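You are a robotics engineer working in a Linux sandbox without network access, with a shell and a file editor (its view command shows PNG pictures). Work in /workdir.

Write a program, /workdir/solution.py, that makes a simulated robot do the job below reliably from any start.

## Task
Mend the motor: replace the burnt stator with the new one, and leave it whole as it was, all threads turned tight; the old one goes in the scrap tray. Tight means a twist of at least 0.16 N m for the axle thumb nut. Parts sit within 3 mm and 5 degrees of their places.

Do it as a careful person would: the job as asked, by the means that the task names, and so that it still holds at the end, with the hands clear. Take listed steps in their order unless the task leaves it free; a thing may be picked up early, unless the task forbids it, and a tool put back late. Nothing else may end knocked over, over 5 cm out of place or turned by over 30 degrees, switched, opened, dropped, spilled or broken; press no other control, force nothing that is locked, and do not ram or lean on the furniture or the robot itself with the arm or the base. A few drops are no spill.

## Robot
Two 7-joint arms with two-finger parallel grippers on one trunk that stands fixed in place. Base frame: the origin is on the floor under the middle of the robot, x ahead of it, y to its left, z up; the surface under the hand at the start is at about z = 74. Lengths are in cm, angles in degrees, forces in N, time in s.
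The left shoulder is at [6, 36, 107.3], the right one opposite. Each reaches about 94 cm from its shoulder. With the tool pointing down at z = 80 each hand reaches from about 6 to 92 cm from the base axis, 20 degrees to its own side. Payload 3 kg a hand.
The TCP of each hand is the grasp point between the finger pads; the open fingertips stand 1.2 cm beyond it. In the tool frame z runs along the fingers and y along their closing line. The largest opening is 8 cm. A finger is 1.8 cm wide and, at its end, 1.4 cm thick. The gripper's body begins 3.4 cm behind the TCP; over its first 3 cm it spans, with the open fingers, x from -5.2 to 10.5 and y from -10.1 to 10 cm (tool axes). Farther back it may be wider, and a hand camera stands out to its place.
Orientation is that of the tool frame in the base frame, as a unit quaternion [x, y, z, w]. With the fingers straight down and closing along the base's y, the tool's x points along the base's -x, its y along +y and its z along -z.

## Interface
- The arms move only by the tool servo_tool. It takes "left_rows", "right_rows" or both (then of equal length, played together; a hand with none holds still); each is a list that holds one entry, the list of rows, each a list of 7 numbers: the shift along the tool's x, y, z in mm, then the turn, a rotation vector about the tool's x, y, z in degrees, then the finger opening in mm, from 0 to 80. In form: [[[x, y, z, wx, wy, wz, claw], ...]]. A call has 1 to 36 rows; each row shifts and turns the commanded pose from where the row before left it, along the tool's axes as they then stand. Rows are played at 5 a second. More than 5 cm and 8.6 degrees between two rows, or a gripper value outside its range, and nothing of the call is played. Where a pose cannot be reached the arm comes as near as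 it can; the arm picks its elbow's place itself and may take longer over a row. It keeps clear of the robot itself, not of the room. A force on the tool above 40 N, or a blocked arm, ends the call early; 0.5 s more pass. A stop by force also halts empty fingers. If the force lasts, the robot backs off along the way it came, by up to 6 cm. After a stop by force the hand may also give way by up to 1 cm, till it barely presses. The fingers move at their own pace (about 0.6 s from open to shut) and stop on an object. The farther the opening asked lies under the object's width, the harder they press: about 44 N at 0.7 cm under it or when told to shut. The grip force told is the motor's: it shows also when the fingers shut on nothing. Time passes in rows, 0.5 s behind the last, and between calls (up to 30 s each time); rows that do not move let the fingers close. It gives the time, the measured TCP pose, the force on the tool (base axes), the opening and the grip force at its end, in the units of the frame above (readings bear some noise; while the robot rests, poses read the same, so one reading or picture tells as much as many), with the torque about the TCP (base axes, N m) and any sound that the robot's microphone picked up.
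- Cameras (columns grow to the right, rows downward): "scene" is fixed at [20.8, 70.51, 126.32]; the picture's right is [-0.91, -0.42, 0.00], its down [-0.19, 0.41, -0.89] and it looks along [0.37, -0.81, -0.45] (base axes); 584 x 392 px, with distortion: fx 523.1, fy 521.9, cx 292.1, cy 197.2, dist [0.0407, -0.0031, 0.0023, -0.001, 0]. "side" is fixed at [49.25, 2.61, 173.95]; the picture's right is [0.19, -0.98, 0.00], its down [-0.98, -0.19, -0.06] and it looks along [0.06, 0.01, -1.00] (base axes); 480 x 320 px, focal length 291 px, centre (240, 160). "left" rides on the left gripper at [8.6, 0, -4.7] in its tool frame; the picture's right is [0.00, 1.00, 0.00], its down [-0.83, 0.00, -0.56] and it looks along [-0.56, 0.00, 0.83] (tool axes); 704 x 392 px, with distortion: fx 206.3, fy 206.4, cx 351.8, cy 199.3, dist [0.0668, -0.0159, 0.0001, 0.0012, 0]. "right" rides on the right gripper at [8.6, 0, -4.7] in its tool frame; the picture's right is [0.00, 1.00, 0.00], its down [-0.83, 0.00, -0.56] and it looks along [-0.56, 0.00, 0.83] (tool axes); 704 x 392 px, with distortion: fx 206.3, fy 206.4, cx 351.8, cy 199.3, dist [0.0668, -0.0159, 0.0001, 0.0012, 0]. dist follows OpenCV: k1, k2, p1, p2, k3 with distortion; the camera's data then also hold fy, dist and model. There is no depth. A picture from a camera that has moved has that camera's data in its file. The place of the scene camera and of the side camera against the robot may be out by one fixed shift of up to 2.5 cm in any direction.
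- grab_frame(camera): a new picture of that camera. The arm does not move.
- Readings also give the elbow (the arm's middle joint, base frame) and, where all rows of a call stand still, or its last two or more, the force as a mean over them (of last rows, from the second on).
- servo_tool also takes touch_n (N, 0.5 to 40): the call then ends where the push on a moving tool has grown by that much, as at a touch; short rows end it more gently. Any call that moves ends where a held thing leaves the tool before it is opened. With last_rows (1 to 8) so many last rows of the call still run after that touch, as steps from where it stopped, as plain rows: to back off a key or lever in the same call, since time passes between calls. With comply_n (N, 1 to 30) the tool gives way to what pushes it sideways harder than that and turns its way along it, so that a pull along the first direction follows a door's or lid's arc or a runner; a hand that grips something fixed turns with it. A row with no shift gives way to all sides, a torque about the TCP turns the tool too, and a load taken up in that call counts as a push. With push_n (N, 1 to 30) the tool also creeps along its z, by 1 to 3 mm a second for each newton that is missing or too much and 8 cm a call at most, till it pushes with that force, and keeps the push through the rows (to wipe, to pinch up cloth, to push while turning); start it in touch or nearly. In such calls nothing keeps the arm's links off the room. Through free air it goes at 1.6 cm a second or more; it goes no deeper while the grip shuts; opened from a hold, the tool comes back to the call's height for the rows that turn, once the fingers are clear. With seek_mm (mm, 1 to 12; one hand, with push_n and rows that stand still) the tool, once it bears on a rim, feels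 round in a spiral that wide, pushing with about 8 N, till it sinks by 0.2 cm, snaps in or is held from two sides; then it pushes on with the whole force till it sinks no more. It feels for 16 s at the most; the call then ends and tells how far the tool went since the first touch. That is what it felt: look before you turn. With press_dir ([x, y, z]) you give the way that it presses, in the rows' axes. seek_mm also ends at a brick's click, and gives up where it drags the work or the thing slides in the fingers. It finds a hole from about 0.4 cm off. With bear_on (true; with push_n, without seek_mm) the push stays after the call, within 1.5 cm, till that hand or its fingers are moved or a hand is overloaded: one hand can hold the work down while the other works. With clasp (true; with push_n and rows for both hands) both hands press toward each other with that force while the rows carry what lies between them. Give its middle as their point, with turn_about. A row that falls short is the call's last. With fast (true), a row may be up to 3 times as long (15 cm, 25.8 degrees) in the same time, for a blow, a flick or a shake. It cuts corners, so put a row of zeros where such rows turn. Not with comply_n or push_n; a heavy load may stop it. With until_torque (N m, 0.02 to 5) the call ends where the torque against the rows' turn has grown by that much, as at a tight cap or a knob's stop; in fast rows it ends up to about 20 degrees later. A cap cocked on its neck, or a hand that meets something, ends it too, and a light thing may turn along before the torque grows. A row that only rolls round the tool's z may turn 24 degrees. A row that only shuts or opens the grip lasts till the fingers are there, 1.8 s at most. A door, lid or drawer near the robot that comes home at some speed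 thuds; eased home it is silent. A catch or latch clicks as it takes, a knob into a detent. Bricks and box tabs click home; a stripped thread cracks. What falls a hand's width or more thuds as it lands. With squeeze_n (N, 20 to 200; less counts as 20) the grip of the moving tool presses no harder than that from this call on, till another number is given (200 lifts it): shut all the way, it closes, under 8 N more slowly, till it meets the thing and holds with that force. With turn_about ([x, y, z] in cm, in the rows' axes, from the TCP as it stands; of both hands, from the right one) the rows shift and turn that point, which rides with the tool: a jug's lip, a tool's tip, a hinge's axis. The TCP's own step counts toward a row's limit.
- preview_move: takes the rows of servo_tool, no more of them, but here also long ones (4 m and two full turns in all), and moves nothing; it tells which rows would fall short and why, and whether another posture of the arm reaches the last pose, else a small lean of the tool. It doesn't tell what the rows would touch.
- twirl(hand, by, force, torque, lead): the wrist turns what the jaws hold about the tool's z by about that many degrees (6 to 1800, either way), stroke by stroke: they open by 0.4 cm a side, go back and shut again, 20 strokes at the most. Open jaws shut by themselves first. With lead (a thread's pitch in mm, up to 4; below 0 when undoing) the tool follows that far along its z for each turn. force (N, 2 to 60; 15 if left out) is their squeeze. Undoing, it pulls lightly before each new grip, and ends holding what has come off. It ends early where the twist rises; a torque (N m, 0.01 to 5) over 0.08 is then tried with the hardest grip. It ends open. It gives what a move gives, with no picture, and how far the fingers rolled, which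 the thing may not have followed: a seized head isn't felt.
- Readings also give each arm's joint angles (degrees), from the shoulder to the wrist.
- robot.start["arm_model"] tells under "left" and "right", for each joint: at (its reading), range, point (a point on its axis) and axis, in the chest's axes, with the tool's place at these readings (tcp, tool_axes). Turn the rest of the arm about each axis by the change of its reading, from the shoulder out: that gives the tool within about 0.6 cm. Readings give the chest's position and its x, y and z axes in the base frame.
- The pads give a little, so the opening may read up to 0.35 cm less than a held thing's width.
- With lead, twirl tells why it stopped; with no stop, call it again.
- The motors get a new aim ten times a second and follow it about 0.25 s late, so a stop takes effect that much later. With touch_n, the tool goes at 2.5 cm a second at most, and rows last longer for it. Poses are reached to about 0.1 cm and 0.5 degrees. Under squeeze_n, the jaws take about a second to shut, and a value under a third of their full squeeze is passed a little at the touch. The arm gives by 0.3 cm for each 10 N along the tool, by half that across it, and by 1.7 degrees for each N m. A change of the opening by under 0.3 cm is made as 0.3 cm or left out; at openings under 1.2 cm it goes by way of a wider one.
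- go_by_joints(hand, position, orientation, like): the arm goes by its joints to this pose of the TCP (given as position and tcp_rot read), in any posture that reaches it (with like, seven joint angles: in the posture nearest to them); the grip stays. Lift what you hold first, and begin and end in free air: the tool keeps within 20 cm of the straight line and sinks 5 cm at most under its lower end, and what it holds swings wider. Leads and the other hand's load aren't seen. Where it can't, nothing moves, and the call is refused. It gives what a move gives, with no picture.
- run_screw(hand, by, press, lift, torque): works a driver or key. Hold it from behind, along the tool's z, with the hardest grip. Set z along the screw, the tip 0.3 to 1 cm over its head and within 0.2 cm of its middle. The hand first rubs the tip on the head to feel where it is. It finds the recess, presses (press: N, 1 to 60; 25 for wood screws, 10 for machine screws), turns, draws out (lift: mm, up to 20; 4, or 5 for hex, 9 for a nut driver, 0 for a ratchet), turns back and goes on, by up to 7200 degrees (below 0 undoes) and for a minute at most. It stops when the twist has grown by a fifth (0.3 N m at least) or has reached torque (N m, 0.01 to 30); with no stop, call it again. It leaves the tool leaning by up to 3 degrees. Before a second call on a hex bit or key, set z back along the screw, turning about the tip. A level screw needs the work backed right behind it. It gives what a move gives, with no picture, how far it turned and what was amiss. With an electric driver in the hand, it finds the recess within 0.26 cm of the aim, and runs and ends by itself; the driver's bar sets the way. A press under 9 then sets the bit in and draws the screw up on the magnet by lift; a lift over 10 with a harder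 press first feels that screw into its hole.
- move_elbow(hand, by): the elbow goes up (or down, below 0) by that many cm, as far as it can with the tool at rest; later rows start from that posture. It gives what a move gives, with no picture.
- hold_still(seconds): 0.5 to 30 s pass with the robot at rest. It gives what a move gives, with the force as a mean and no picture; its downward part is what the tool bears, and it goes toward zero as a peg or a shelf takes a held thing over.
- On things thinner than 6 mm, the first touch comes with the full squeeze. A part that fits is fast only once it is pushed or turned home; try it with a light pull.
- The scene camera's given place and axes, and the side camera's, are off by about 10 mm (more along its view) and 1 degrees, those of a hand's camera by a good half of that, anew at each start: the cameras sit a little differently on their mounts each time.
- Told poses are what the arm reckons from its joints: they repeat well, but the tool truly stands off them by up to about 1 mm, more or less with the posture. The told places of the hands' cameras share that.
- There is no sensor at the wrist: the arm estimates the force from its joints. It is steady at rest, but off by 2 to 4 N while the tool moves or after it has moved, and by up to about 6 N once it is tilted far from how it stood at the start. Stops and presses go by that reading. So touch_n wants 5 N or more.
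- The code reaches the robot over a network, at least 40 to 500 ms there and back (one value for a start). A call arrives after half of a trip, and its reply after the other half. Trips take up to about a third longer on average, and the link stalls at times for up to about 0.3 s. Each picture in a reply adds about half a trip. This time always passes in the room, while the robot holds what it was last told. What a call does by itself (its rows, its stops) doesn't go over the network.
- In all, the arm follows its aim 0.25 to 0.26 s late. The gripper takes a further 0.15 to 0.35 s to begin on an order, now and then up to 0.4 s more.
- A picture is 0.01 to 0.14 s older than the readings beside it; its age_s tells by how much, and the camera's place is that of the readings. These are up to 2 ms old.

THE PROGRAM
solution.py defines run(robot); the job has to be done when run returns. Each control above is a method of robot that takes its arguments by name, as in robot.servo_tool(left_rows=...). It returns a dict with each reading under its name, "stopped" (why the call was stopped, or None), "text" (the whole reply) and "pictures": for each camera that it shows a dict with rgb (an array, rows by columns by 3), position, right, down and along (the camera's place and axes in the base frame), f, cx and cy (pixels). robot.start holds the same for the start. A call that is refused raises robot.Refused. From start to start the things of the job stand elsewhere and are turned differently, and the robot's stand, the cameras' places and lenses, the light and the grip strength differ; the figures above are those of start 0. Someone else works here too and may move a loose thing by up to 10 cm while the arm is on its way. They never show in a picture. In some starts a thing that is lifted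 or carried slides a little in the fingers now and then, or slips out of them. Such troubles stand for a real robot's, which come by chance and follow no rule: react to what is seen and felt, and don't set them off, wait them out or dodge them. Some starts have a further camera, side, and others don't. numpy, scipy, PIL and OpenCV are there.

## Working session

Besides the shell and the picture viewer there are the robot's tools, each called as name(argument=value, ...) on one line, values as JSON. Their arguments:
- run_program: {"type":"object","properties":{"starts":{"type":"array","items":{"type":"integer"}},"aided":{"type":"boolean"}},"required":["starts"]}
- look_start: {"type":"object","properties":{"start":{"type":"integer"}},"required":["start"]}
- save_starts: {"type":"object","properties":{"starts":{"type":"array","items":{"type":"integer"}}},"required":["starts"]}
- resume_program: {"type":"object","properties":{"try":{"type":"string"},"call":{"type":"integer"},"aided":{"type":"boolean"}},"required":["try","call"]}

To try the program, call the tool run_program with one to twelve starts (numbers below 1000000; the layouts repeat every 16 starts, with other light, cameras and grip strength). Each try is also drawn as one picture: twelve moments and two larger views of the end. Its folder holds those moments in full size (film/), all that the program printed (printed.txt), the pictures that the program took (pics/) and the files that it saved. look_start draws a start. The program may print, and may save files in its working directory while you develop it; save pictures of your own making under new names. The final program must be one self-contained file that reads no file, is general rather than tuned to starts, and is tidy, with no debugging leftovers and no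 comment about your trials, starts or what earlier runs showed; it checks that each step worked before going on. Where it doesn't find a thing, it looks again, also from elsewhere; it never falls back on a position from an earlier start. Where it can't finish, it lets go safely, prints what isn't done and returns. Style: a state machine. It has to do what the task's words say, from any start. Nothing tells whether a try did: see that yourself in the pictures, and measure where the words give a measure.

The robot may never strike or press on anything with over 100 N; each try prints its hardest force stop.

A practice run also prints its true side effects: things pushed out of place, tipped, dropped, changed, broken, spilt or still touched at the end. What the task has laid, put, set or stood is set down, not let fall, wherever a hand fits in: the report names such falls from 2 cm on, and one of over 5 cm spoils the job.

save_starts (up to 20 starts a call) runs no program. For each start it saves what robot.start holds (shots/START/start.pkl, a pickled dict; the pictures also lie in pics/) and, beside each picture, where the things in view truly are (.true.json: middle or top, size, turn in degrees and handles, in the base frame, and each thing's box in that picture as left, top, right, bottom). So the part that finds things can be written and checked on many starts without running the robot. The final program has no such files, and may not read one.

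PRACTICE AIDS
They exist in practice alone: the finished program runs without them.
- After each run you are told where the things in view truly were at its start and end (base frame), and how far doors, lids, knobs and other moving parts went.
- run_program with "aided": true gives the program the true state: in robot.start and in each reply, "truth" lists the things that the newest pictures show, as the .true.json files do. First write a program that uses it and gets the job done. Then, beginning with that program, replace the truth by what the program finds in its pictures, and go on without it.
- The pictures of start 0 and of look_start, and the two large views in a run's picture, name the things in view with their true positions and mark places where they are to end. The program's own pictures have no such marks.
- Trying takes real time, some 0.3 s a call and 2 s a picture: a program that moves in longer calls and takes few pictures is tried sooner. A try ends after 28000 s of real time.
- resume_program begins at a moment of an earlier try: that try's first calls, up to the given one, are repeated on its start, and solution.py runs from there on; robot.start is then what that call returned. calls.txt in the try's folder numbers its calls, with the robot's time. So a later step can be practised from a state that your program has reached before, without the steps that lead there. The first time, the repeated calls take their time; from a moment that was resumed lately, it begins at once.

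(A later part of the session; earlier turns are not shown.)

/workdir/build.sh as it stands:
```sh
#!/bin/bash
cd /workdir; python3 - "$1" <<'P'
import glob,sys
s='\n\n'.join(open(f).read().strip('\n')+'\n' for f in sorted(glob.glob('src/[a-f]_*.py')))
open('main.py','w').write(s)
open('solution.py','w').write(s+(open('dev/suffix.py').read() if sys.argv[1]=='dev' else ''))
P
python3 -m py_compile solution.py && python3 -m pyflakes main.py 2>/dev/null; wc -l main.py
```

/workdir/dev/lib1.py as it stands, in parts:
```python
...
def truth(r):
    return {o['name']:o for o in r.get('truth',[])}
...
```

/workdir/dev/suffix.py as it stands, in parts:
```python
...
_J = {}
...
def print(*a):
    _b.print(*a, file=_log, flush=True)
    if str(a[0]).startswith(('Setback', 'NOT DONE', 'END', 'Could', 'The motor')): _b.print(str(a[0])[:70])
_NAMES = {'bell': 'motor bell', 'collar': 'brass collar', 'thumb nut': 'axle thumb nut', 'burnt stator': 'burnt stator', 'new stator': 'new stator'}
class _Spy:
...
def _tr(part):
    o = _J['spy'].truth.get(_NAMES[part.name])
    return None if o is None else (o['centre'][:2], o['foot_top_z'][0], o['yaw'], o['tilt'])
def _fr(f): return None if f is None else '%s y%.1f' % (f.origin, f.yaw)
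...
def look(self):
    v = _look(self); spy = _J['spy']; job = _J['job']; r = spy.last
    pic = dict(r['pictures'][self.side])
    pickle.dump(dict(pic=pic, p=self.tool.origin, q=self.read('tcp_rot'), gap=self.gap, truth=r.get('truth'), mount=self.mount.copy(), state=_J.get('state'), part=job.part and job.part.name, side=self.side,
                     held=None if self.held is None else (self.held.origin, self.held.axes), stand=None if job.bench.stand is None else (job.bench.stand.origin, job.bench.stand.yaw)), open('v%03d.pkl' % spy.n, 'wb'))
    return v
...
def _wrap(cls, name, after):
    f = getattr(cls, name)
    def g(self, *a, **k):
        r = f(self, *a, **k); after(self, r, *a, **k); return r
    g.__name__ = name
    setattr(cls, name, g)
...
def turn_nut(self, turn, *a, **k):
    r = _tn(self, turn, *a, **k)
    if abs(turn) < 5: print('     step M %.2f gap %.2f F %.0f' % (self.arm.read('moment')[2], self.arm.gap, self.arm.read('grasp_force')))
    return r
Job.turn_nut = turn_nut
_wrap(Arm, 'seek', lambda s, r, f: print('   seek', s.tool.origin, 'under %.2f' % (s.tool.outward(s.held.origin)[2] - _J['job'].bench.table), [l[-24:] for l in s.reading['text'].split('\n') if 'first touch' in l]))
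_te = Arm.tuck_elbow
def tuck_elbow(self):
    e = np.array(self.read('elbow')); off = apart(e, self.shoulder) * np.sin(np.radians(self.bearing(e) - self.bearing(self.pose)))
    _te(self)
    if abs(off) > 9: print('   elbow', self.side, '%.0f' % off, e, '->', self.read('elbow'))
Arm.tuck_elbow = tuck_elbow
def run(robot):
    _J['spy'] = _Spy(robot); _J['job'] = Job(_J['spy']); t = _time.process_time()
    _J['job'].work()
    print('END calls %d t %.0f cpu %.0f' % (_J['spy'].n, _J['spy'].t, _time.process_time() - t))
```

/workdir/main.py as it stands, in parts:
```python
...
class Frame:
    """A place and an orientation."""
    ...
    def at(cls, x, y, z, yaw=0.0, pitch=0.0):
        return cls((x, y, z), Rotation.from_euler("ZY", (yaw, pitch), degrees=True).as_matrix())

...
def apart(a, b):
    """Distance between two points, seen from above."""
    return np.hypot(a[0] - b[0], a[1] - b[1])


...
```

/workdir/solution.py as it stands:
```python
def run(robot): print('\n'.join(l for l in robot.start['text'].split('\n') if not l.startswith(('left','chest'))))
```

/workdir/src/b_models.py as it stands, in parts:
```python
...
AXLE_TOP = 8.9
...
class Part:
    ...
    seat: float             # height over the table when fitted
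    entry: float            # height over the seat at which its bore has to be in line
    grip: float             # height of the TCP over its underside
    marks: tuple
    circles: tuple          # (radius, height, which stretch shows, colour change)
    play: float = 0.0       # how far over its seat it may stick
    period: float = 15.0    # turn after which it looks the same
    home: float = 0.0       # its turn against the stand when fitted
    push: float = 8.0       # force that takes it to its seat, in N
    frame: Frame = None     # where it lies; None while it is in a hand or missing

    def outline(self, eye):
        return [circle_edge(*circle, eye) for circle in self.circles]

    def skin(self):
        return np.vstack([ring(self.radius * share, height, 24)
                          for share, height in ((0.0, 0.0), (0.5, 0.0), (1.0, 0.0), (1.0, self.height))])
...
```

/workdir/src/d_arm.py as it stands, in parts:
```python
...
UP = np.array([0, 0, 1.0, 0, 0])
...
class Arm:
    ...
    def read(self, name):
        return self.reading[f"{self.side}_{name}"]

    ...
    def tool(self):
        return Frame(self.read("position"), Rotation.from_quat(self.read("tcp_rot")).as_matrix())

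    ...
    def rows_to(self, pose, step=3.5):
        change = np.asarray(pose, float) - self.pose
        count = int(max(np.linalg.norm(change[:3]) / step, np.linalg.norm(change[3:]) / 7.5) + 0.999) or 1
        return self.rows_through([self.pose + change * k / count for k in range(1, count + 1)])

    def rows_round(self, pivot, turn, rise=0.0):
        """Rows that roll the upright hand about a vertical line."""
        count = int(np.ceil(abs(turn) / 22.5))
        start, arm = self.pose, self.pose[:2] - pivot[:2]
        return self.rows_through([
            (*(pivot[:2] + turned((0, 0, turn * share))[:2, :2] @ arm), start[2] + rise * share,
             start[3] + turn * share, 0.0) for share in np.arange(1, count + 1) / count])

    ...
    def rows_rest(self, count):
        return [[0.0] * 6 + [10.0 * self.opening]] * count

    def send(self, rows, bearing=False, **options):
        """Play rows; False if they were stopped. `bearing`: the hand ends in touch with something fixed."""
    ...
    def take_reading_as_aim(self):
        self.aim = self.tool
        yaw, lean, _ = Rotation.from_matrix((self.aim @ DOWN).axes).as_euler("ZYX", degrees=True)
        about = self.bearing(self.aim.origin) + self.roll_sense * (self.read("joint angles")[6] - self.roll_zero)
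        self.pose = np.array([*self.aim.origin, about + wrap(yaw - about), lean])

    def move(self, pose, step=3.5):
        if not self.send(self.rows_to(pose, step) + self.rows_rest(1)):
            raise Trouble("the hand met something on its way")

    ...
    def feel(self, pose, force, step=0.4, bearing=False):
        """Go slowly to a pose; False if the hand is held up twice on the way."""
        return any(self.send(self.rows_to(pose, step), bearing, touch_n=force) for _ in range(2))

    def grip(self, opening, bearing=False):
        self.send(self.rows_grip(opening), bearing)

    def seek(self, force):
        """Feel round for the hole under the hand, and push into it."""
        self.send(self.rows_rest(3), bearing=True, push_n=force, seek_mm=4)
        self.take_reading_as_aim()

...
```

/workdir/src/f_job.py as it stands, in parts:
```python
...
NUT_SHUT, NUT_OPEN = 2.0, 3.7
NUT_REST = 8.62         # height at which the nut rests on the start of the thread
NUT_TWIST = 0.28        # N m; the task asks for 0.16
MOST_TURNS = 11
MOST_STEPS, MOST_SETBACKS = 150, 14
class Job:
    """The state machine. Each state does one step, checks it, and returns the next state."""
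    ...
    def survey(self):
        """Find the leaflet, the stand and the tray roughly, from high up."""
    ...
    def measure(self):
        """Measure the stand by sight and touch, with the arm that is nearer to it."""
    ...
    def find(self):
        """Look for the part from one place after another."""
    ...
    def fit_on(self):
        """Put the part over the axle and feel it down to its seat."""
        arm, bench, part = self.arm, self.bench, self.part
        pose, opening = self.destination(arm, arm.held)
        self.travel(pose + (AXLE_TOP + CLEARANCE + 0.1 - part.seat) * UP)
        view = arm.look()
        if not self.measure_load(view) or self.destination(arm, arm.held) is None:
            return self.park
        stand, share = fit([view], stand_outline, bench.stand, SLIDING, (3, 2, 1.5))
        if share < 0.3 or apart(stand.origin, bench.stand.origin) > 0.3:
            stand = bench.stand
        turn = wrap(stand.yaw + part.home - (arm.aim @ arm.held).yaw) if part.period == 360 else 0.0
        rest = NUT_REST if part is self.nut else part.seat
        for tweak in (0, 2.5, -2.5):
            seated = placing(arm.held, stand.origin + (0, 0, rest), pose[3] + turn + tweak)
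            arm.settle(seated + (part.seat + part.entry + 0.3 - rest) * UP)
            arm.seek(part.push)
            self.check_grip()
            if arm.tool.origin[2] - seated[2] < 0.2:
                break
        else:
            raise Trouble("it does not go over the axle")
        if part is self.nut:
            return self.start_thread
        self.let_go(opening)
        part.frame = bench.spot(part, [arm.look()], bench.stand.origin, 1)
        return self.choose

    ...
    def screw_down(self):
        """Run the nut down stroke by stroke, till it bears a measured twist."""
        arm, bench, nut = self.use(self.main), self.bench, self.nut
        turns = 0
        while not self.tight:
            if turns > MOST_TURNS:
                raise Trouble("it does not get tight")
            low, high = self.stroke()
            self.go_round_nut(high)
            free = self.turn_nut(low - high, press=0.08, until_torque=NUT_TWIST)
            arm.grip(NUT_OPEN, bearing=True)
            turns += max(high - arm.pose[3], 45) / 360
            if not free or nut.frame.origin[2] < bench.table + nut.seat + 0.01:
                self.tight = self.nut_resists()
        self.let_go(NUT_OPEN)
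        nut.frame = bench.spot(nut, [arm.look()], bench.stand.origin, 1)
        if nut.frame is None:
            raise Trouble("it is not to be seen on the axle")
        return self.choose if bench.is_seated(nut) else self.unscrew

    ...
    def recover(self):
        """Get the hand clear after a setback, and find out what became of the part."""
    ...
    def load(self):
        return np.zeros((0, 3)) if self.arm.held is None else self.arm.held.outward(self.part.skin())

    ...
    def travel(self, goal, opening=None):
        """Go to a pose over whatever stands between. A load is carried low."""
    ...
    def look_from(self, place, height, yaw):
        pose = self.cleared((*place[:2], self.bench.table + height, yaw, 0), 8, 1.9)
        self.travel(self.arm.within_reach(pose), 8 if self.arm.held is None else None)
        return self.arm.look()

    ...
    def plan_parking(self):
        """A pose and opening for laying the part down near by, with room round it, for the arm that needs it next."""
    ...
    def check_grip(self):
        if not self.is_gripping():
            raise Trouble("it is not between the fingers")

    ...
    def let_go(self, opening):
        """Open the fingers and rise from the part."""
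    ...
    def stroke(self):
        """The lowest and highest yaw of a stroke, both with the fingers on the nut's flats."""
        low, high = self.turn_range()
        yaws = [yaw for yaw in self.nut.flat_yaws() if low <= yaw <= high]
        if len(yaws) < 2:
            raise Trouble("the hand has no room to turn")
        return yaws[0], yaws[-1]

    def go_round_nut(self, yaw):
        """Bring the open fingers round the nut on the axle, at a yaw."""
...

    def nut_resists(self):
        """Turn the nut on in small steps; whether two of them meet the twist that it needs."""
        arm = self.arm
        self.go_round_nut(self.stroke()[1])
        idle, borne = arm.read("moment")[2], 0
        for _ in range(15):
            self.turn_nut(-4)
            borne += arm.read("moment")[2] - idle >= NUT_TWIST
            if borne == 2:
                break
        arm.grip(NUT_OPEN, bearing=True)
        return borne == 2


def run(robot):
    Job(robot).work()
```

```bash
cd /workdir; python3 - <<'P'
s=open('src/d_arm.py').read()
a=s.index('    def seek(self, force):'); b=s.index('    def tuck_elbow')
s=s[:a]+'''    def press(self, force, **options):
        """Push along the fingers with a force. A stop by touch ends it, since that leaves the hand barely pressing."""
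        if self.send(self.rows_rest(8), bearing=True, push_n=force, **options):
            self.take_reading_as_aim()
            self.send(self.rows_to(self.pose - UP, 0.1), bearing=True, touch_n=5)

'''+s[b:]
open('src/d_arm.py','w').write(s)

s=open('src/b_models.py').read()
s=s.replace("    push: float = 8.0       # force that takes it to its seat, in N","    push: float = 0.0       # force that snaps it home, in N").replace('push=26','push=24')
open('src/b_models.py','w').write(s)

s=open('src/f_job.py').read()
def between(a,b,new):
    global s
    i=s.index(a); j=s.index(b,i); s=s[:i]+new+s[j:]
def rep(a,b):
    global s
    assert s.count(a)==1,(s.count(a),a[:70]); s=s.replace(a,b)
rep('''            arm.seek(part.push)
            self.check_grip()
''','''            arm.feel(seated - 0.1 * UP, 6, 0.15, bearing=True)
            if arm.tool.origin[2] - seated[2] > 0.2:
                arm.press(8, seek_mm=4)
            self.check_grip()
''')
rep('''            return self.start_thread
        self.let_go(opening)''','''            return self.start_thread
        if part.push:
            arm.press(part.push)
        self.let_go(opening)''')
rep('NUT_TWIST = 0.28        # N m; the task asks for 0.16\n','NUT_TWIST = 0.16        # N m\nNUT_FLAT = 0.0104       # m: the lever with which the nut\'s corners prise the fingers apart\n')
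rep('until_torque=NUT_TWIST)','until_torque=2.5 * NUT_TWIST)')
between('    def nut_resists(self):','def run(robot):','''    def nut_resists(self):
        """Turn the nut on in small steps; whether it bears the twist that it needs.

        The wrist's torque is only an estimate, so the fingers have to tell the same: their
        squeeze gives the twist at which the nut stays behind and prises them apart.
        """
        arm = self.arm
        self.go_round_nut(self.stroke()[1])
        idle, at_wrist, narrowest, twist = arm.read("moment")[2], 0.0, np.inf, 0.0
        for step in (0, *[7.5] * 8):
            self.turn_nut(-step)
            at_wrist = max(at_wrist, arm.read("moment")[2] - idle)
            narrowest = min(narrowest, arm.gap)
            if arm.gap > narrowest + 0.07:
                twist = min(at_wrist, arm.read("grasp_force") * NUT_FLAT)
            if twist > 1.25 * NUT_TWIST:
                break
        arm.grip(NUT_OPEN, bearing=True)
        return twist > 1.25 * NUT_TWIST


''')
open('src/f_job.py','w').write(s)
s=open('src/d_arm.py').read()
s=s.replace("count = int(np.ceil(abs(turn) / 22.5))","count = int(np.ceil(abs(turn) / 22.5)) or 1")
open('src/d_arm.py','w').write(s)
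s=open('dev/suffix.py').read()
s=s.replace("_wrap(Arm, 'seek', lambda s, r, f: print('   seek', ","_wrap(Arm, 'press', lambda s, r, f, **k: print('   press', f, s.read('wrist_force'), ").replace("abs(turn) < 5","abs(turn) < 8")
open('dev/suffix.py','w').write(s)
P
cat > dev/toss.py <<'P'

# ======== toss harness: data collection ========
import random
def _truth_frame(part):
    o = _J['spy'].truth.get(_NAMES[part.name]); return o
def toss(self, mode, rnd):
    arm, bench, part = self.arm, self.bench, self.part
    S = bench.stand.origin
    if mode == 'stand':
        ang = np.radians(rnd.choice([180, 180, 180, 130, 230, 90, 270]) + rnd.uniform(-20, 20)); d = rnd.uniform(0.3, 6.5)
        z = bench.table + AXLE_TOP + 1.4 + part.grip
        self.travel(np.array([S[0], S[1], z, arm.pose[3], 0]))
        u = np.array([np.cos(ang), np.sin(ang), 0, 0, 0])
        arm.move(arm.pose + max(0, d - 2.5) * u)
        arm.opening = min(8, part.width + 2); arm.held = None
        arm.send(arm.rows_to(arm.pose + min(d, 2.5) * 1.6 * u, min(d, 2.5) / 2) + arm.rows_rest(3))
    else:
        pose, _ = self.plan_parking()
        yaw = rnd.choice([-80, -45, 45, 80]); lean = rnd.uniform(62, 75) if mode == 'rim' else rnd.uniform(80, 100)
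        h = {'rim': 4.5, 'flip': 8}[mode] + part.radius
        self.travel(np.array([pose[0] - 2, pose[1], bench.table + 14, yaw, 0]))
        try:
            arm.move(np.array([pose[0] - 2, pose[1], bench.table + 14, yaw, lean]))
            arm.feel(np.array([pose[0] - 2, pose[1], bench.table + h, yaw, lean]), 8, 1.0)
        except Trouble as e: print('   toss', e)
        arm.opening = min(8, part.width + 2); arm.held = None
        arm.send(arm.rows_rest(6), True)
        arm.move(np.array([*arm.pose[:2], bench.table + 16, *arm.pose[3:]])); arm.move(np.array([*arm.pose[:4], 0]))
    self.last_seen = arm.tool.origin
def collect(self):
    rnd = random.Random(int(self.arms[0].shoulder[2] * 1e4 + self.bench.stand.origin[0] * 1e5))
    order = [self.rebuilt[3], self.rebuilt[2], self.rebuilt[1], self.burnt, self.rebuilt[0]]
    self.part = self.rebuilt[0]; self.find()
    for part in order:
        self.part = part
        try:
            (self.unscrew if part is self.nut else self.pick)()
            if self.arm.held is None: continue
            mode = rnd.choice(['stand', 'stand', 'rim', 'flip'])
            toss(self, mode, rnd)
        except Trouble as e:
            print('   trouble', e); mode = 'slip'; self.recover()
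            if self.arm.held is not None: break
        _J['state'] = 'far'; _J['known'] = {p.name: None if p.frame is None else (p.frame.origin, p.frame.axes) for p in self.bench.parts}
        for yaw in (0, 90, -90): self.look_from(self.last_seen, 16, yaw if self.arm.side == 'right' or yaw == 0 else -yaw)
        o = _truth_frame(part); print('TOSS', part.name, mode, o and (np.array(o['centre']) - self.bench.stand.origin, o['tilt']))
        if o is None: break
        _J['state'] = 'close'
        c = np.array(o['centre'])
        part.frame = Frame.at(c[0], c[1], o['foot_top_z'][1] - part.height)
        for yaw in (0, 90, -85): self.look_from(c, 8 + c[2] - self.bench.table - 0.7, yaw if self.arm.side == 'right' or yaw == 0 else -yaw)
        if apart(c, self.bench.stand.origin) < 3 and c[2] > self.bench.table + 4: break
def run(robot):
    _J['spy'] = _Spy(robot); job = _J['job'] = Job(_J['spy'])
    job.survey(); job.measure()
    try: collect(job)
    except Trouble as e: print('END trouble %s' % e)
P
python3 - <<'P'
s=open('dev/suffix.py').read()
s=s.replace("stand=None if job.bench.stand is None else (job.bench.stand.origin, job.bench.stand.yaw))","stand=None if job.bench.stand is None else (job.bench.stand.origin, job.bench.stand.yaw),\n                     tray=job.bench.tray and (job.bench.tray.origin, job.bench.tray.yaw), leaflet=job.bench.leaflet and (job.bench.leaflet.origin, job.bench.leaflet.yaw),\n                     known={p.name: p.frame and (p.frame.origin, p.frame.axes) for p in job.bench.parts})")
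open('dev/suffix.py','w').write(s)
P
./build.sh dev; cat dev/toss.py >> solution.py; python3 - <<'P'
import pickle
d=pickle.load(open('/workdir/runs/018_start1/v097.pkl','rb')); print([o for o in d['truth'] if 'collar' in o['name']])
P
```

```text
1418 main.py
[{'name': 'brass collar', 'centre': [70.4, -6.2, 83.0], 'size': [1.8, 1.8, 0.9], 'yaw': -83.0, 'tilt': 27, 'foot_top_z': [82.0, 84.0]}]
```

run_program(starts=[16,17,19,21,23,30,31,33,34,35,36,41], aided=true)

```text
start 16: the program ran to its end; ended at 241 s after 122 calls; force stops 0; side effects: none; picture: runs/022_start16/film.png
truly, at the start (base frame, cm): new stator middle [47.9, -11.1, 74.7], turned 106.0 degrees; brass collar middle [65.5, -1.0, 81.5], turned -90.0 degrees; motor bell middle [65.5, -1.0, 79.9], turned -90.0 degrees; axle thumb nut middle [65.5, -1.0, 82.6], turned -90.0 degrees; burnt stator middle [65.5, -1.0, 79.5], turned -90.0 degrees; scrap tray top [67.0, 23.0, 74.4], turned -90.0 degrees; scrap tray middle [67.0, 23.0, 75.5], turned -90.0 degrees
truly, at the end (base frame, cm): new stator middle [47.9, -11.1, 74.7], turned 106.0 degrees; brass collar middle [64.5, 0.8, 81.1], turned 106.0 degrees; motor bell middle [65.5, -1.0, 79.9], turned -90.0 degrees; axle thumb nut middle [58.4, 4.0, 75.3], turned -74.0 degrees; burnt stator middle [65.5, -1.0, 79.5], turned -90.0 degrees; scrap tray top [67.0, 23.0, 74.4], turned -90.0 degrees; scrap tray middle [67.0, 23.0, 75.5], turned -90.0 degrees; leaflet middle [91.5, 8.4, 87.3], turned -74.0 degrees

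start 17: the program crashed; ended at 269 s after 135 calls; force stops 0; side effects: lm bell is still touched; picture: runs/022_start17/film.png
truly, at the start (base frame, cm): new stator middle [56.7, -10.9, 74.7], turned -9.0 degrees; brass collar middle [70.5, -6.0, 81.5], turned -90.0 degrees; motor bell middle [70.5, -6.0, 79.9], turned -90.0 degrees; axle thumb nut middle [70.5, -6.0, 82.6], turned -90.0 degrees; burnt stator middle [70.5, -6.0, 79.5], turned -90.0 degrees; scrap tray top [72.0, 18.0, 74.4], turned -90.0 degrees; scrap tray middle [72.0, 18.0, 75.5], turned -90.0 degrees
truly, at the end (base frame, cm): new stator middle [56.7, -10.9, 74.7], turned -9.0 degrees; brass collar middle [45.1, -9.6, 74.4], turned -147.0 degrees; motor bell middle [68.0, -26.4, 87.7], turned -37.0 degrees; axle thumb nut middle [54.3, 2.1, 74.6], turned 78.0 degrees; burnt stator middle [70.5, -6.0, 79.5], turned -90.0 degrees; scrap tray top [72.0, 18.0, 74.4], turned -90.0 degrees; leaflet middle [94.4, 0.3, 87.3], turned -99.0 degrees
Traceback (most recent call last):
  File "solution.py", line 1562, in run
    try: collect(job)
         ~~~~~~~^^^^^
  File "solution.py", line 1546, in collect
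    toss(self, mode, rnd)
    ~~~~^^^^^^^^^^^^^^^^^
  File "solution.py", line 1530, in toss
    arm.feel(np.array([pose[0] - 2, pose[1], bench.table + h, yaw, lean]), 8, 1.0)
    ~~~~~~~~^^^^^^^^^^^^^^^^^^^^^^^^^^^^^^^^^^^^^^^^^^^^^^^^^^^^^^^^^^^^^^^^^^^^^^
  File "solution.py", line 1460, in g
    r = f(self, *a, **k); after(self, r, *a, **k); return r
  File "solution.py", line 635, in feel
    return any(self.send(self.rows_to(pose, step), bearing, touch_n=force) for _ in range(2))
  File "solution.py", line 635, in <genexpr>
    return any(self.send(self.rows_to(pose, step), bearing, touch_n=force) for _ in range(2))
               ~~~~~~~~~^^^^^^^^^^^^^^^^^^^^^^^^^^^^^^^^^^^^^^^^^^^^^^^^^^
  File "solution.py", line 602, in send
    self.reading = self.robot.servo_tool(**{f"{self.side}_rows": [rows[first:first + 36]]}, **options)
                   ~~~~~~~~~~~~~~~~~~~~~^^^^^^^^^^^^^^^^^^^^^^^^^^^^^^^^^^^^^^^^^^^^^^^^^^^^^^^^^^^^^^
  File "solution.py", line 1437, in g
    r = f(**kw); s.n += 1; s.t = r.get('time', s.t); s.last = r
Refused: row 1 steps farther than a row can; nothing moved

start 19: the program ran to its end; ended at 220 s after 123 calls; force stops 0; side effects: none; picture: runs/022_start19/film.png
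truly, at the start (base frame, cm): new stator middle [70.8, -28.1, 74.7], turned 105.0 degrees; brass collar middle [65.5, -11.0, 81.5], turned -90.0 degrees; motor bell middle [65.5, -11.0, 79.9], turned -90.0 degrees; axle thumb nut middle [65.5, -11.0, 82.6], turned -90.0 degrees; burnt stator middle [65.5, -11.0, 79.5], turned -90.0 degrees; scrap tray top [67.0, 13.0, 74.4], turned -90.0 degrees; scrap tray middle [67.0, 13.0, 75.5], turned -90.0 degrees
truly, at the end (base frame, cm): new stator middle [70.8, -28.1, 74.7], turned 105.0 degrees; brass collar middle [65.1, -13.0, 81.2], turned -90.0 degrees; motor bell middle [65.5, -11.0, 79.9], turned -90.0 degrees; axle thumb nut middle [60.4, -9.8, 75.2], turned -94.0 degrees; burnt stator middle [65.5, -11.0, 79.5], turned -90.0 degrees; scrap tray top [67.0, 13.0, 74.4], turned -90.0 degrees; leaflet middle [93.0, -19.6, 87.3], turned -99.0 degrees; scrap tray middle [67.0, 13.0, 75.5], turned -90.0 degrees

start 21: the program ran to its end; ended at 229 s after 119 calls; force stops 0; side effects: none; picture: runs/022_start21/film.png
truly, at the start (base frame, cm): new stator middle [55.6, -14.8, 74.7], turned 10.0 degrees; brass collar middle [70.5, -1.0, 81.5], turned -90.0 degrees; motor bell middle [70.5, -1.0, 79.9], turned -90.0 degrees; axle thumb nut middle [70.5, -1.0, 82.6], turned -90.0 degrees; burnt stator middle [70.5, -1.0, 79.5], turned -90.0 degrees; scrap tray top [72.0, 23.0, 74.4], turned -90.0 degrees; scrap tray middle [72.0, 23.0, 75.5], turned -90.0 degrees
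truly, at the end (base frame, cm): new stator middle [55.6, -14.8, 74.7], turned 10.0 degrees; brass collar middle [68.0, -2.0, 81.2], turned -90.0 degrees; motor bell middle [70.5, -1.0, 79.9], turned -90.0 degrees; axle thumb nut middle [55.9, -2.6, 74.6], turned -22.0 degrees; burnt stator middle [70.5, -1.0, 79.5], turned -90.0 degrees; scrap tray top [72.0, 23.0, 74.4], turned -90.0 degrees; scrap tray middle [72.0, 23.0, 75.5], turned -90.0 degrees; leaflet middle [96.1, 9.9, 87.3], turned -101.0 degrees

start 23: the program ran to its end; ended at 422 s after 220 calls; force stops 0; side effects: none; picture: runs/022_start23/film.png
truly, at the start (base frame, cm): new stator middle [65.2, -14.4, 74.7], turned -60.0 degrees; brass collar middle [75.5, -1.0, 81.5], turned -90.0 degrees; motor bell middle [75.5, -1.0, 79.9], turned -90.0 degrees; axle thumb nut middle [75.5, -1.0, 82.6], turned -90.0 degrees; burnt stator middle [75.5, -1.0, 79.5], turned -90.0 degrees; scrap tray top [77.0, 23.0, 74.4], turned -90.0 degrees; scrap tray middle [77.0, 23.0, 75.5], turned -90.0 degrees
truly, at the end (base frame, cm): new stator middle [75.6, -0.8, 80.2], turned -50.0 degrees; brass collar middle [68.4, -1.1, 74.4], turned -90.0 degrees; motor bell middle [74.4, -8.2, 77.4], turned -87.0 degrees; axle thumb nut middle [59.2, 1.1, 74.6], turned 78.0 degrees; burnt stator middle [55.4, 11.0, 74.7], turned -45.0 degrees; scrap tray top [77.0, 23.0, 74.4], turned -90.0 degrees; leaflet middle [101.6, -6.2, 87.3], turned -71.0 degrees; scrap tray middle [77.0, 23.0, 75.5], turned -90.0 degrees

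start 30: the program ran to its end; ended at 307 s after 147 calls; force stops 0; side effects: none; picture: runs/022_start30/film.png
truly, at the start (base frame, cm): new stator middle [68.3, -17.2, 74.7], turned 171.0 degrees; brass collar middle [75.5, -11.0, 81.5], turned -90.0 degrees; motor bell middle [75.5, -11.0, 79.9], turned -90.0 degrees; axle thumb nut middle [75.5, -11.0, 82.6], turned -90.0 degrees; burnt stator middle [75.5, -11.0, 79.5], turned -90.0 degrees; scrap tray top [77.0, 13.0, 74.4], turned -90.0 degrees; scrap tray middle [77.0, 13.0, 75.5], turned -90.0 degrees
truly, at the end (base frame, cm): new stator middle [68.3, -17.2, 74.7], turned 171.0 degrees; brass collar middle [56.4, 5.3, 74.4], turned -147.0 degrees; motor bell middle [75.5, -11.0, 80.0], turned -92.0 degrees; axle thumb nut middle [61.0, -10.5, 74.6], turned -23.0 degrees; burnt stator middle [75.5, -11.0, 79.5], turned -90.0 degrees; scrap tray top [77.0, 13.0, 74.4], turned -90.0 degrees; scrap tray middle [77.0, 13.0, 75.5], turned -90.0 degrees; leaflet middle [104.4, -13.8, 87.3], turned -107.0 degrees

start 31: the program ran to its end; ended at 183 s after 99 calls; force stops 0; side effects: none; picture: runs/022_start31/film.png
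truly, at the start (base frame, cm): new stator middle [70.4, -36.4, 74.7], turned 102.0 degrees; brass collar middle [75.5, -11.0, 81.5], turned -90.0 degrees; motor bell middle [75.5, -11.0, 79.9], turned -90.0 degrees; axle thumb nut middle [75.5, -11.0, 82.6], turned -90.0 degrees; burnt stator middle [75.5, -11.0, 79.5], turned -90.0 degrees; scrap tray top [77.0, 13.0, 74.4], turned -90.0 degrees; scrap tray middle [77.0, 13.0, 75.5], turned -90.0 degrees
truly, at the end (base frame, cm): new stator middle [70.4, -36.4, 74.7], turned 102.0 degrees; brass collar middle [75.5, -11.0, 81.5], turned -90.0 degrees; motor bell middle [75.5, -11.0, 79.9], turned -90.0 degrees; axle thumb nut middle [73.5, -11.5, 81.7], turned -94.0 degrees; burnt stator middle [75.5, -11.0, 79.5], turned -90.0 degrees; scrap tray top [77.0, 13.0, 74.4], turned -90.0 degrees; scrap tray middle [77.0, 13.0, 75.5], turned -90.0 degrees; leaflet middle [102.0, -15.9, 87.3], turned -87.0 degrees

start 33: the program ran to its end; ended at 226 s after 116 calls; force stops 0; side effects: none; picture: runs/022_start33/film.png
truly, at the start (base frame, cm): new stator middle [56.7, -10.9, 74.7], turned -9.0 degrees; brass collar middle [70.5, -6.0, 81.5], turned -90.0 degrees; motor bell middle [70.5, -6.0, 79.9], turned -90.0 degrees; axle thumb nut middle [70.5, -6.0, 82.6], turned -90.0 degrees; burnt stator middle [70.5, -6.0, 79.5], turned -90.0 degrees; scrap tray top [72.0, 18.0, 74.4], turned -90.0 degrees; scrap tray middle [72.0, 18.0, 75.5], turned -90.0 degrees
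truly, at the end (base frame, cm): new stator middle [56.7, -10.9, 74.7], turned -9.0 degrees; brass collar middle [70.4, -8.3, 81.2], turned -93.0 degrees; motor bell middle [70.5, -6.0, 79.9], turned -90.0 degrees; axle thumb nut middle [58.2, -1.4, 74.6], turned -114.0 degrees; burnt stator middle [70.5, -6.0, 79.5], turned -90.0 degrees; scrap tray top [72.0, 18.0, 74.4], turned -90.0 degrees; leaflet middle [94.4, 0.3, 87.3], turned -99.0 degrees; scrap tray middle [72.0, 18.0, 75.5], turned -90.0 degrees

start 34: the program ran to its end; ended at 209 s after 116 calls; force stops 0; side effects: none; picture: runs/022_start34/film.png
truly, at the start (base frame, cm): new stator middle [61.5, -16.5, 74.7], turned 129.0 degrees; brass collar middle [70.5, -16.0, 81.5], turned -90.0 degrees; motor bell middle [70.5, -16.0, 79.9], turned -90.0 degrees; axle thumb nut middle [70.5, -16.0, 82.6], turned -90.0 degrees; burnt stator middle [70.5, -16.0, 79.5], turned -90.0 degrees; scrap tray top [72.0, 8.0, 74.4], turned -90.0 degrees; scrap tray middle [72.0, 8.0, 75.5], turned -90.0 degrees
truly, at the end (base frame, cm): new stator middle [61.5, -16.5, 74.7], turned 129.0 degrees; brass collar middle [69.6, -17.6, 81.4], turned 57.0 degrees; motor bell middle [70.5, -16.0, 79.9], turned -90.0 degrees; axle thumb nut middle [63.2, -2.3, 75.3], turned -72.0 degrees; burnt stator middle [70.5, -16.0, 79.5], turned -90.0 degrees; scrap tray top [72.0, 8.0, 74.4], turned -90.0 degrees; scrap tray middle [72.0, 8.0, 75.5], turned -90.0 degrees; leaflet middle [100.6, -14.8, 87.3], turned -90.0 degrees

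start 35: the program crashed; ended at 207 s after 104 calls; force stops 0; side effects: lm collar is still touched; picture: runs/022_start35/film.png
truly, at the start (base frame, cm): new stator middle [70.8, -28.1, 74.7], turned 105.0 degrees; brass collar middle [65.5, -11.0, 81.5], turned -90.0 degrees; motor bell middle [65.5, -11.0, 79.9], turned -90.0 degrees; axle thumb nut middle [65.5, -11.0, 82.6], turned -90.0 degrees; burnt stator middle [65.5, -11.0, 79.5], turned -90.0 degrees; scrap tray top [67.0, 13.0, 74.4], turned -90.0 degrees; scrap tray middle [67.0, 13.0, 75.5], turned -90.0 degrees
truly, at the end (base frame, cm): new stator middle [70.8, -28.1, 74.7], turned 105.0 degrees; brass collar middle [75.2, -9.3, 87.1], turned -24.0 degrees; motor bell middle [65.5, -11.0, 79.9], turned -90.0 degrees; axle thumb nut middle [50.0, -13.0, 74.6], turned -59.0 degrees; burnt stator middle [65.5, -11.0, 79.5], turned -90.0 degrees; scrap tray top [67.0, 13.0, 74.4], turned -90.0 degrees; leaflet middle [93.0, -19.6, 87.3], turned -99.0 degrees; scrap tray middle [67.0, 13.0, 75.5], turned -90.0 degrees
Traceback (most recent call last):
  File "solution.py", line 1562, in run
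    try: collect(job)
         ~~~~~~~^^^^^
  File "solution.py", line 1546, in collect
    toss(self, mode, rnd)
    ~~~~^^^^^^^^^^^^^^^^^
  File "solution.py", line 1530, in toss
    arm.feel(np.array([pose[0] - 2, pose[1], bench.table + h, yaw, lean]), 8, 1.0)
    ~~~~~~~~^^^^^^^^^^^^^^^^^^^^^^^^^^^^^^^^^^^^^^^^^^^^^^^^^^^^^^^^^^^^^^^^^^^^^^
  File "solution.py", line 1460, in g
    r = f(self, *a, **k); after(self, r, *a, **k); return r
  File "solution.py", line 635, in feel
    return any(self.send(self.rows_to(pose, step), bearing, touch_n=force) for _ in range(2))
  File "solution.py", line 635, in <genexpr>
    return any(self.send(self.rows_to(pose, step), bearing, touch_n=force) for _ in range(2))
               ~~~~~~~~~^^^^^^^^^^^^^^^^^^^^^^^^^^^^^^^^^^^^^^^^^^^^^^^^^^
  File "solution.py", line 602, in send
    self.reading = self.robot.servo_tool(**{f"{self.side}_rows": [rows[first:first + 36]]}, **options)
                   ~~~~~~~~~~~~~~~~~~~~~^^^^^^^^^^^^^^^^^^^^^^^^^^^^^^^^^^^^^^^^^^^^^^^^^^^^^^^^^^^^^^
  File "solution.py", line 1437, in g
    r = f(**kw); s.n += 1; s.t = r.get('time', s.t); s.last = r
Refused: row 1 steps farther than a row can; nothing moved

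start 36: the program ran to its end; ended at 373 s after 192 calls; force stops 0; side effects: none; picture: runs/022_start36/film.png
truly, at the start (base frame, cm): new stator middle [62.0, 1.8, 74.7], turned 91.0 degrees; brass collar middle [65.5, -11.0, 81.5], turned -90.0 degrees; motor bell middle [65.5, -11.0, 79.9], turned -90.0 degrees; axle thumb nut middle [65.5, -11.0, 82.6], turned -90.0 degrees; burnt stator middle [65.5, -11.0, 79.5], turned -90.0 degrees; scrap tray top [67.0, 13.0, 74.4], turned -90.0 degrees; scrap tray middle [67.0, 13.0, 75.5], turned -90.0 degrees; leaflet middle [84.2, -21.7, 87.3], turned -88.0 degrees
truly, at the end (base frame, cm): new stator middle [65.7, -10.7, 80.7], turned 94.0 degrees; brass collar middle [63.0, -32.3, 74.4], turned -79.0 degrees; motor bell middle [51.1, -11.6, 75.1], turned -88.0 degrees; axle thumb nut middle [60.2, -3.5, 75.1], turned -25.0 degrees; burnt stator middle [66.8, -7.3, 78.7], turned -90.0 degrees; scrap tray top [67.0, 13.0, 74.4], turned -90.0 degrees; leaflet middle [84.2, -21.7, 87.3], turned -88.0 degrees; scrap tray middle [67.0, 13.0, 75.5], turned -90.0 degrees

start 41: the program ran to its end; ended at 266 s after 146 calls; force stops 0; side effects: none; picture: runs/022_start41/film.png
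truly, at the start (base frame, cm): new stator middle [58.4, -15.5, 74.7], turned 78.0 degrees; brass collar middle [50.5, -11.0, 81.5], turned -90.0 degrees; motor bell middle [50.5, -11.0, 79.9], turned -90.0 degrees; axle thumb nut middle [50.5, -11.0, 82.6], turned -90.0 degrees; burnt stator middle [50.5, -11.0, 79.5], turned -90.0 degrees; scrap tray top [52.0, 13.0, 74.4], turned -90.0 degrees; scrap tray middle [52.0, 13.0, 75.5], turned -90.0 degrees; leaflet middle [79.7, -10.0, 87.3], turned -103.0 degrees
truly, at the end (base frame, cm): new stator middle [58.4, -15.5, 74.7], turned 78.0 degrees; brass collar middle [49.3, -29.8, 74.4], turned -158.0 degrees; motor bell middle [50.5, -11.0, 80.0], turned -86.0 degrees; axle thumb nut middle [60.7, -2.8, 74.6], turned 103.0 degrees; burnt stator middle [50.5, -11.0, 79.5], turned -90.0 degrees; scrap tray top [52.0, 13.0, 74.4], turned -90.0 degrees; scrap tray middle [52.0, 13.0, 75.5], turned -90.0 degrees; leaflet middle [79.7, -10.0, 87.3], turned -103.0 degrees
```

```bash
cd /workdir; ls; cat build.sh; wc -l src/*; cat src/a_base.py src/b_models.py
```

```text
__pycache__
build.sh
dev
main.py
pics
runs
shots
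solution.py
src
start0
tmp
#!/bin/bash
cd /workdir; python3 - "$1" <<'P'
import glob,sys
s='\n\n'.join(open(f).read().strip('\n')+'\n' for f in sorted(glob.glob('src/[a-f]_*.py')))
open('main.py','w').write(s)
open('solution.py','w').write(s+(open('dev/suffix.py').read() if sys.argv[1]=='dev' else ''))
P
python3 -m py_compile solution.py && python3 -m pyflakes main.py 2>/dev/null; wc -l main.py
  108 src/a_base.py
  137 src/b_models.py
  216 src/c_vision.py
  192 src/d_arm.py
  155 src/e_scene.py
  610 src/f_job.py
 1418 total
"""Mend the motor: take it apart, scrap the burnt stator, rebuild it round the new one.

Lengths are in cm and angles in degrees, in the robot's base frame. A hand's pose is
(x, y, z, yaw, lean): the TCP, its turn about the vertical, its lean about the closing line.
"""
from dataclasses import dataclass
from functools import cached_property, lru_cache
from itertools import product

import cv2
import numpy as np
from scipy.spatial.transform import Rotation


class Trouble(Exception):
    """A step did not work out and has to be tried again."""


class Lost(Trouble):
    """The part is no longer between the fingers."""


# ---------------------------------------------------------------- geometry

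class Frame:
    """A place and an orientation."""

    def __init__(self, origin, axes):
        self.origin = np.array(origin, float)
        self.axes = np.array(axes, float)

    @classmethod
    def at(cls, x, y, z, yaw=0.0, pitch=0.0):
        return cls((x, y, z), Rotation.from_euler("ZY", (yaw, pitch), degrees=True).as_matrix())

    def __matmul__(self, inner):
        return Frame(self.outward(inner.origin), self.axes @ inner.axes)

    def inverse(self):
        return Frame(self.inward(np.zeros(3)), self.axes.T)

    def outward(self, points):
        return np.asarray(points) @ self.axes.T + self.origin

    def inward(self, points):
        return (np.asarray(points) - self.origin) @ self.axes

    @property
    def yaw(self):
        return np.degrees(np.arctan2(self.axes[1, 0], self.axes[0, 0]))

    @property
    def tilt(self):
        return np.degrees(np.arccos(np.clip(self.axes[2, 2], -1, 1)))


def turned(rotation_vector):
    return Rotation.from_rotvec(rotation_vector, degrees=True).as_matrix()


def wrap(angle, period=360.0):
    return (angle + period / 2) % period - period / 2


def apart(a, b):
    """Distance between two points, seen from above."""
    return np.hypot(a[0] - b[0], a[1] - b[1])


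def ramp(value, low, high):
    return np.clip((value - low) / (high - low), 0, 1)


def arc(radius, height, count, start=0.0, end=360.0):
    """Points on a level arc, and their tangents."""
    angle = np.radians(start + (end - start) * (np.arange(count) + 0.5) / count)
    cos, sin, zero = np.cos(angle), np.sin(angle), np.zeros(count)
    return np.c_[radius * cos, radius * sin, zero + height], np.c_[-sin, cos, zero]


def ring(radius, height, count=16):
    return arc(radius, height, count)[0]


def sides(corners, spacing, trim=0.0):
    """For each side of an anticlockwise polygon: points on it, its direction, its outward normal."""
    corners = np.array(corners, float)
    for a, b in zip(corners, np.roll(corners, -1, axis=0)):
        length = np.linalg.norm(b - a)
        along = (b - a) / length
        count = max(2, round((length - 2 * trim) / spacing))
        steps = trim + (length - 2 * trim) * (np.arange(count) + 0.5) / count
        yield a + steps[:, None] * along, along, np.array([along[1], -along[0]])


def rectangle(half_x, half_y, x=0.0, y=0.0):
    return [(x + half_x, y - half_y), (x + half_x, y + half_y), (x - half_x, y + half_y), (x - half_x, y - half_y)]


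def border(corners, offset, spacing):
    """Points that run round a polygon, so far outside it."""
    return np.vstack([points + offset * out for points, _, out in sides(corners, spacing, max(0.0, -offset))])


def raised(points, height):
    return np.c_[points, np.full(len(points), height)]


# ---------------------------------------------------------------- what the things look like
# Marks are (colour, weight, points): where a thing shows a colour or, weighted below 0, must not.
# Edges carry the way that the colour changes across them, from inside to outside.

BRIGHTER, DARKER = (0.4, 0.5, 0.1), (-0.4, -0.5, -0.1)
REDDER, LESS_RED = (1.0, -0.5, -0.5), (-1.0, 0.5, 0.5)
LESS_YELLOW, ANY = (-0.6, -0.4, 1.0), (0.0, 0.0, 0.0)

TABLE_ABOUT = 74.0
PLATE = (4.47, 9.47, 0.7)
CLAMP, CLAMP_PLACES = (1.76, 0.66, 3.78), (6.64, -4.43)
AXLE_TOP = 8.9
PITCH = 0.125
TRAY, TRAY_WALL, TRAY_FLOOR = (5.5, 6.5, 3.0), 0.7, 0.4
LEAFLET_HALF, LEAFLET_LENGTH, LEAFLET_SLOPE = 21.0, 30.0, 61.5
LEAFLET_PRINTS = (
    ((5.85, 3.05), (19.85, 3.05), (19.85, 9.65), (5.85, 9.65)),
    ((-9.4, 6.7), (0.9, 2.55), (4.35, 5.55), (-6.0, 8.8)),
    ((-19.6, 20.15), (-12.75, 17.65), (-10.6, 19.4), (-17.5, 21.55)),
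    ((3.2, 19.0), (7.3, 19.0), (7.3, 21.9), (3.2, 21.9)),
)


@dataclass(eq=False)
class Part:
    """A round part of the motor. Its frame lies in the middle of its underside."""
    name: str
    radius: float
    height: float
    width: float            # across the flats
    flats: tuple            # angle of the first flat, and from one to the next
    seat: float             # height over the table when fitted
    entry: float            # height over the seat at which its bore has to be in line
    grip: float             # height of the TCP over its underside
    marks: tuple
    circles: tuple          # (radius, height, which stretch shows, colour change)
    play: float = 0.0       # how far over its seat it may stick
    period: float = 15.0    # turn after which it looks the same
    home: float = 0.0       # its turn against the stand when fitted
    push: float = 0.0       # force that snaps it home, in N
    frame: Frame = None     # where it lies; None while it is in a hand or missing

    def outline(self, eye):
        return [circle_edge(*circle, eye) for circle in self.circles]

    def skin(self):
        return np.vstack([ring(self.radius * share, height, 24)
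                          for share, height in ((0.0, 0.0), (0.5, 0.0), (1.0, 0.0), (1.0, self.height))])

    def flat_yaws(self):
        """The yaws at which a hand's fingers meet two flats."""
        first, step = self.flats
        return (self.frame.yaw + first) % step + np.arange(-270, 270, step)


def make_parts():
    stator = dict(radius=2.38, height=1.4, width=4.6, flats=(0, 30), seat=4.8, entry=1.2, grip=1.4, play=1.3)
    burnt = Part(
        "burnt stator", **stator,
        marks=(("black", 1.0, ring(1.75, 1.35)), ("black", -0.7, ring(3.3, 0.7)), ("red", -0.5, ring(1.75, 1.4))),
        circles=((2.35, 0.05, "near", BRIGHTER), (2.28, 1.25, "far", BRIGHTER)))
    new = Part(
        "new stator", **stator, period=360, home=180,
        marks=(("teal", 0.5, ring(1.13, 1.36)), ("copper", 0.5, ring(1.75, 1.33))),
        circles=((0.923, 1.364, "all", BRIGHTER), (1.344, 1.35, "all", REDDER),
                 (2.19, 1.21, "near", LESS_RED), (2.173, 1.318, "far", LESS_RED)))
    bell = Part(
        "bell", radius=2.9, height=2.3, width=5.6, flats=(15, 30), seat=4.7, entry=3.05, grip=1.7, play=3.0,
        period=60, home=30, push=24,
        marks=(("red", 0.7, ring(2.5, 2.0)), ("red", 0.3, ring(0.8, 2.3)), ("red", -0.8, ring(3.8, 1.4))),
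        circles=((2.806, 1.44, "near", LESS_RED), (2.698, 2.009, "far", LESS_RED), (2.317, 2.035, "near", REDDER),
                 (1.125, 2.284, "near", DARKER), (0.361, 2.275, "all", REDDER)))
    collar = Part(
        "collar", radius=0.9, height=0.9, width=1.62, flats=(22.5, 45), seat=7.0, entry=2.0, grip=1.4,
        marks=(("yellow", 1.0, ring(0.66, 0.9)), ("yellow", -0.7, ring(1.8, 0.45)), ("teal", -1.0, ring(1.3, 0.9))),
        circles=((0.399, 0.871, "all", BRIGHTER), (0.872, 0.848, "far", LESS_YELLOW),
                 (0.858, -0.014, "near", LESS_YELLOW)))
    nut = Part(
        "thumb nut", radius=1.4, height=1.3, width=2.52, flats=(22.5, 45), seat=7.9, entry=1.0, grip=1.4, play=1.0,
        marks=(("steel", 0.6, ring(0.9, 1.3)), ("black", 0.4, ring(0.2, 1.3, 6)), ("black", -0.5, ring(0.9, 1.3)),
               ("steel", -0.3, ring(2.4, 0.65))),
        circles=((0.402, 1.274, "all", BRIGHTER), (1.358, 1.271, "all", ANY), (1.381, 0.289, "near", ANY)))
    return burnt, new, bell, collar, nut


def circle_edge(radius, height, stretch, change, eye):
    bearing = np.degrees(np.arctan2(eye[1], eye[0]))
    half = np.degrees(np.arccos(min(1.0, radius / max(np.hypot(eye[0], eye[1]), 1e-6))))
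    start, end = {"all": (0, 360), "near": (-0.85 * half, 0.85 * half), "far": (half, 360 - half)}[stretch]
    count = max(2, round((end - start) / 360 * (16 + 20 * radius)))
    return *arc(radius, height, count, bearing + start, bearing + end), change


def box_edges(corners, low, high, change, eye, trim):
    """The outline of a block: the foot of the sides that face the eye, the top of the others."""
    return [(raised(points, low if (eye[:2] - points[0]) @ out > 0 else high),
             np.tile([*along, 0], (len(points), 1)), change)
            for points, along, out in sides(corners, 0.4, trim)]


def plate_outline(eye):
    return box_edges(rectangle(*PLATE[:2]), 0, PLATE[2], BRIGHTER, eye, 0.5)


def stand_outline(eye):
    return plate_outline(eye) + [edge for y in CLAMP_PLACES for edge in box_edges(
        rectangle(*CLAMP[:2], y=y), CLAMP[2], CLAMP[2], DARKER, eye, 0.15)]


def motor_outline(eye):
    circles = ((2.8, 6.1, "near", LESS_RED), (2.8, 6.57, "far", LESS_RED),
               (1.36, 9.2, "all", ANY), (0.42, 9.2, "all", BRIGHTER))
    return stand_outline(eye) + [circle_edge(*circle, eye) for circle in circles]


def tray_outline(eye):
    return box_edges(rectangle(*TRAY[:2]), 0, TRAY[2], LESS_RED, eye, 1.5)


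def on_leaflet(points):
    """From places on the leaflet (to the right, up the slope) to its frame, which lies at its foot."""
    right, up = np.asarray(points, float).T
    slope = np.radians(LEAFLET_SLOPE)
    return np.c_[up * np.cos(slope), -right, up * np.sin(slope)]


PLATE_MARKS = (("blue", 1.0, raised(border(rectangle(*PLATE[:2]), -0.7, 1.5), PLATE[2])),
               ("blue", -1.0, raised(border(rectangle(*PLATE[:2]), 1.0, 1.5), 0.0)))
MOTOR_MARKS = (*((colour, 0.85 * weight, points) for colour, weight, points in PLATE_MARKS),
               ("red", 0.15, ring(2.55, 6.5)))
TRAY_MARKS = (("red", 0.6, raised(border(rectangle(*TRAY[:2]), -0.6, 1.5), TRAY[2])),
              ("red", 0.4, raised(border(rectangle(*TRAY[:2]), -0.6, 1.5), 0.0)),
              ("red", -0.8, raised(border(rectangle(*TRAY[:2]), 1.3, 1.5), TRAY[2] / 2)))
LEAFLET_MARKS = tuple(("ink", weight, on_leaflet(np.vstack([border(p, offset, 1.5) for p in LEAFLET_PRINTS])))
                      for weight, offset in ((1.0, -0.6), (-1.0, 0.8)))
```

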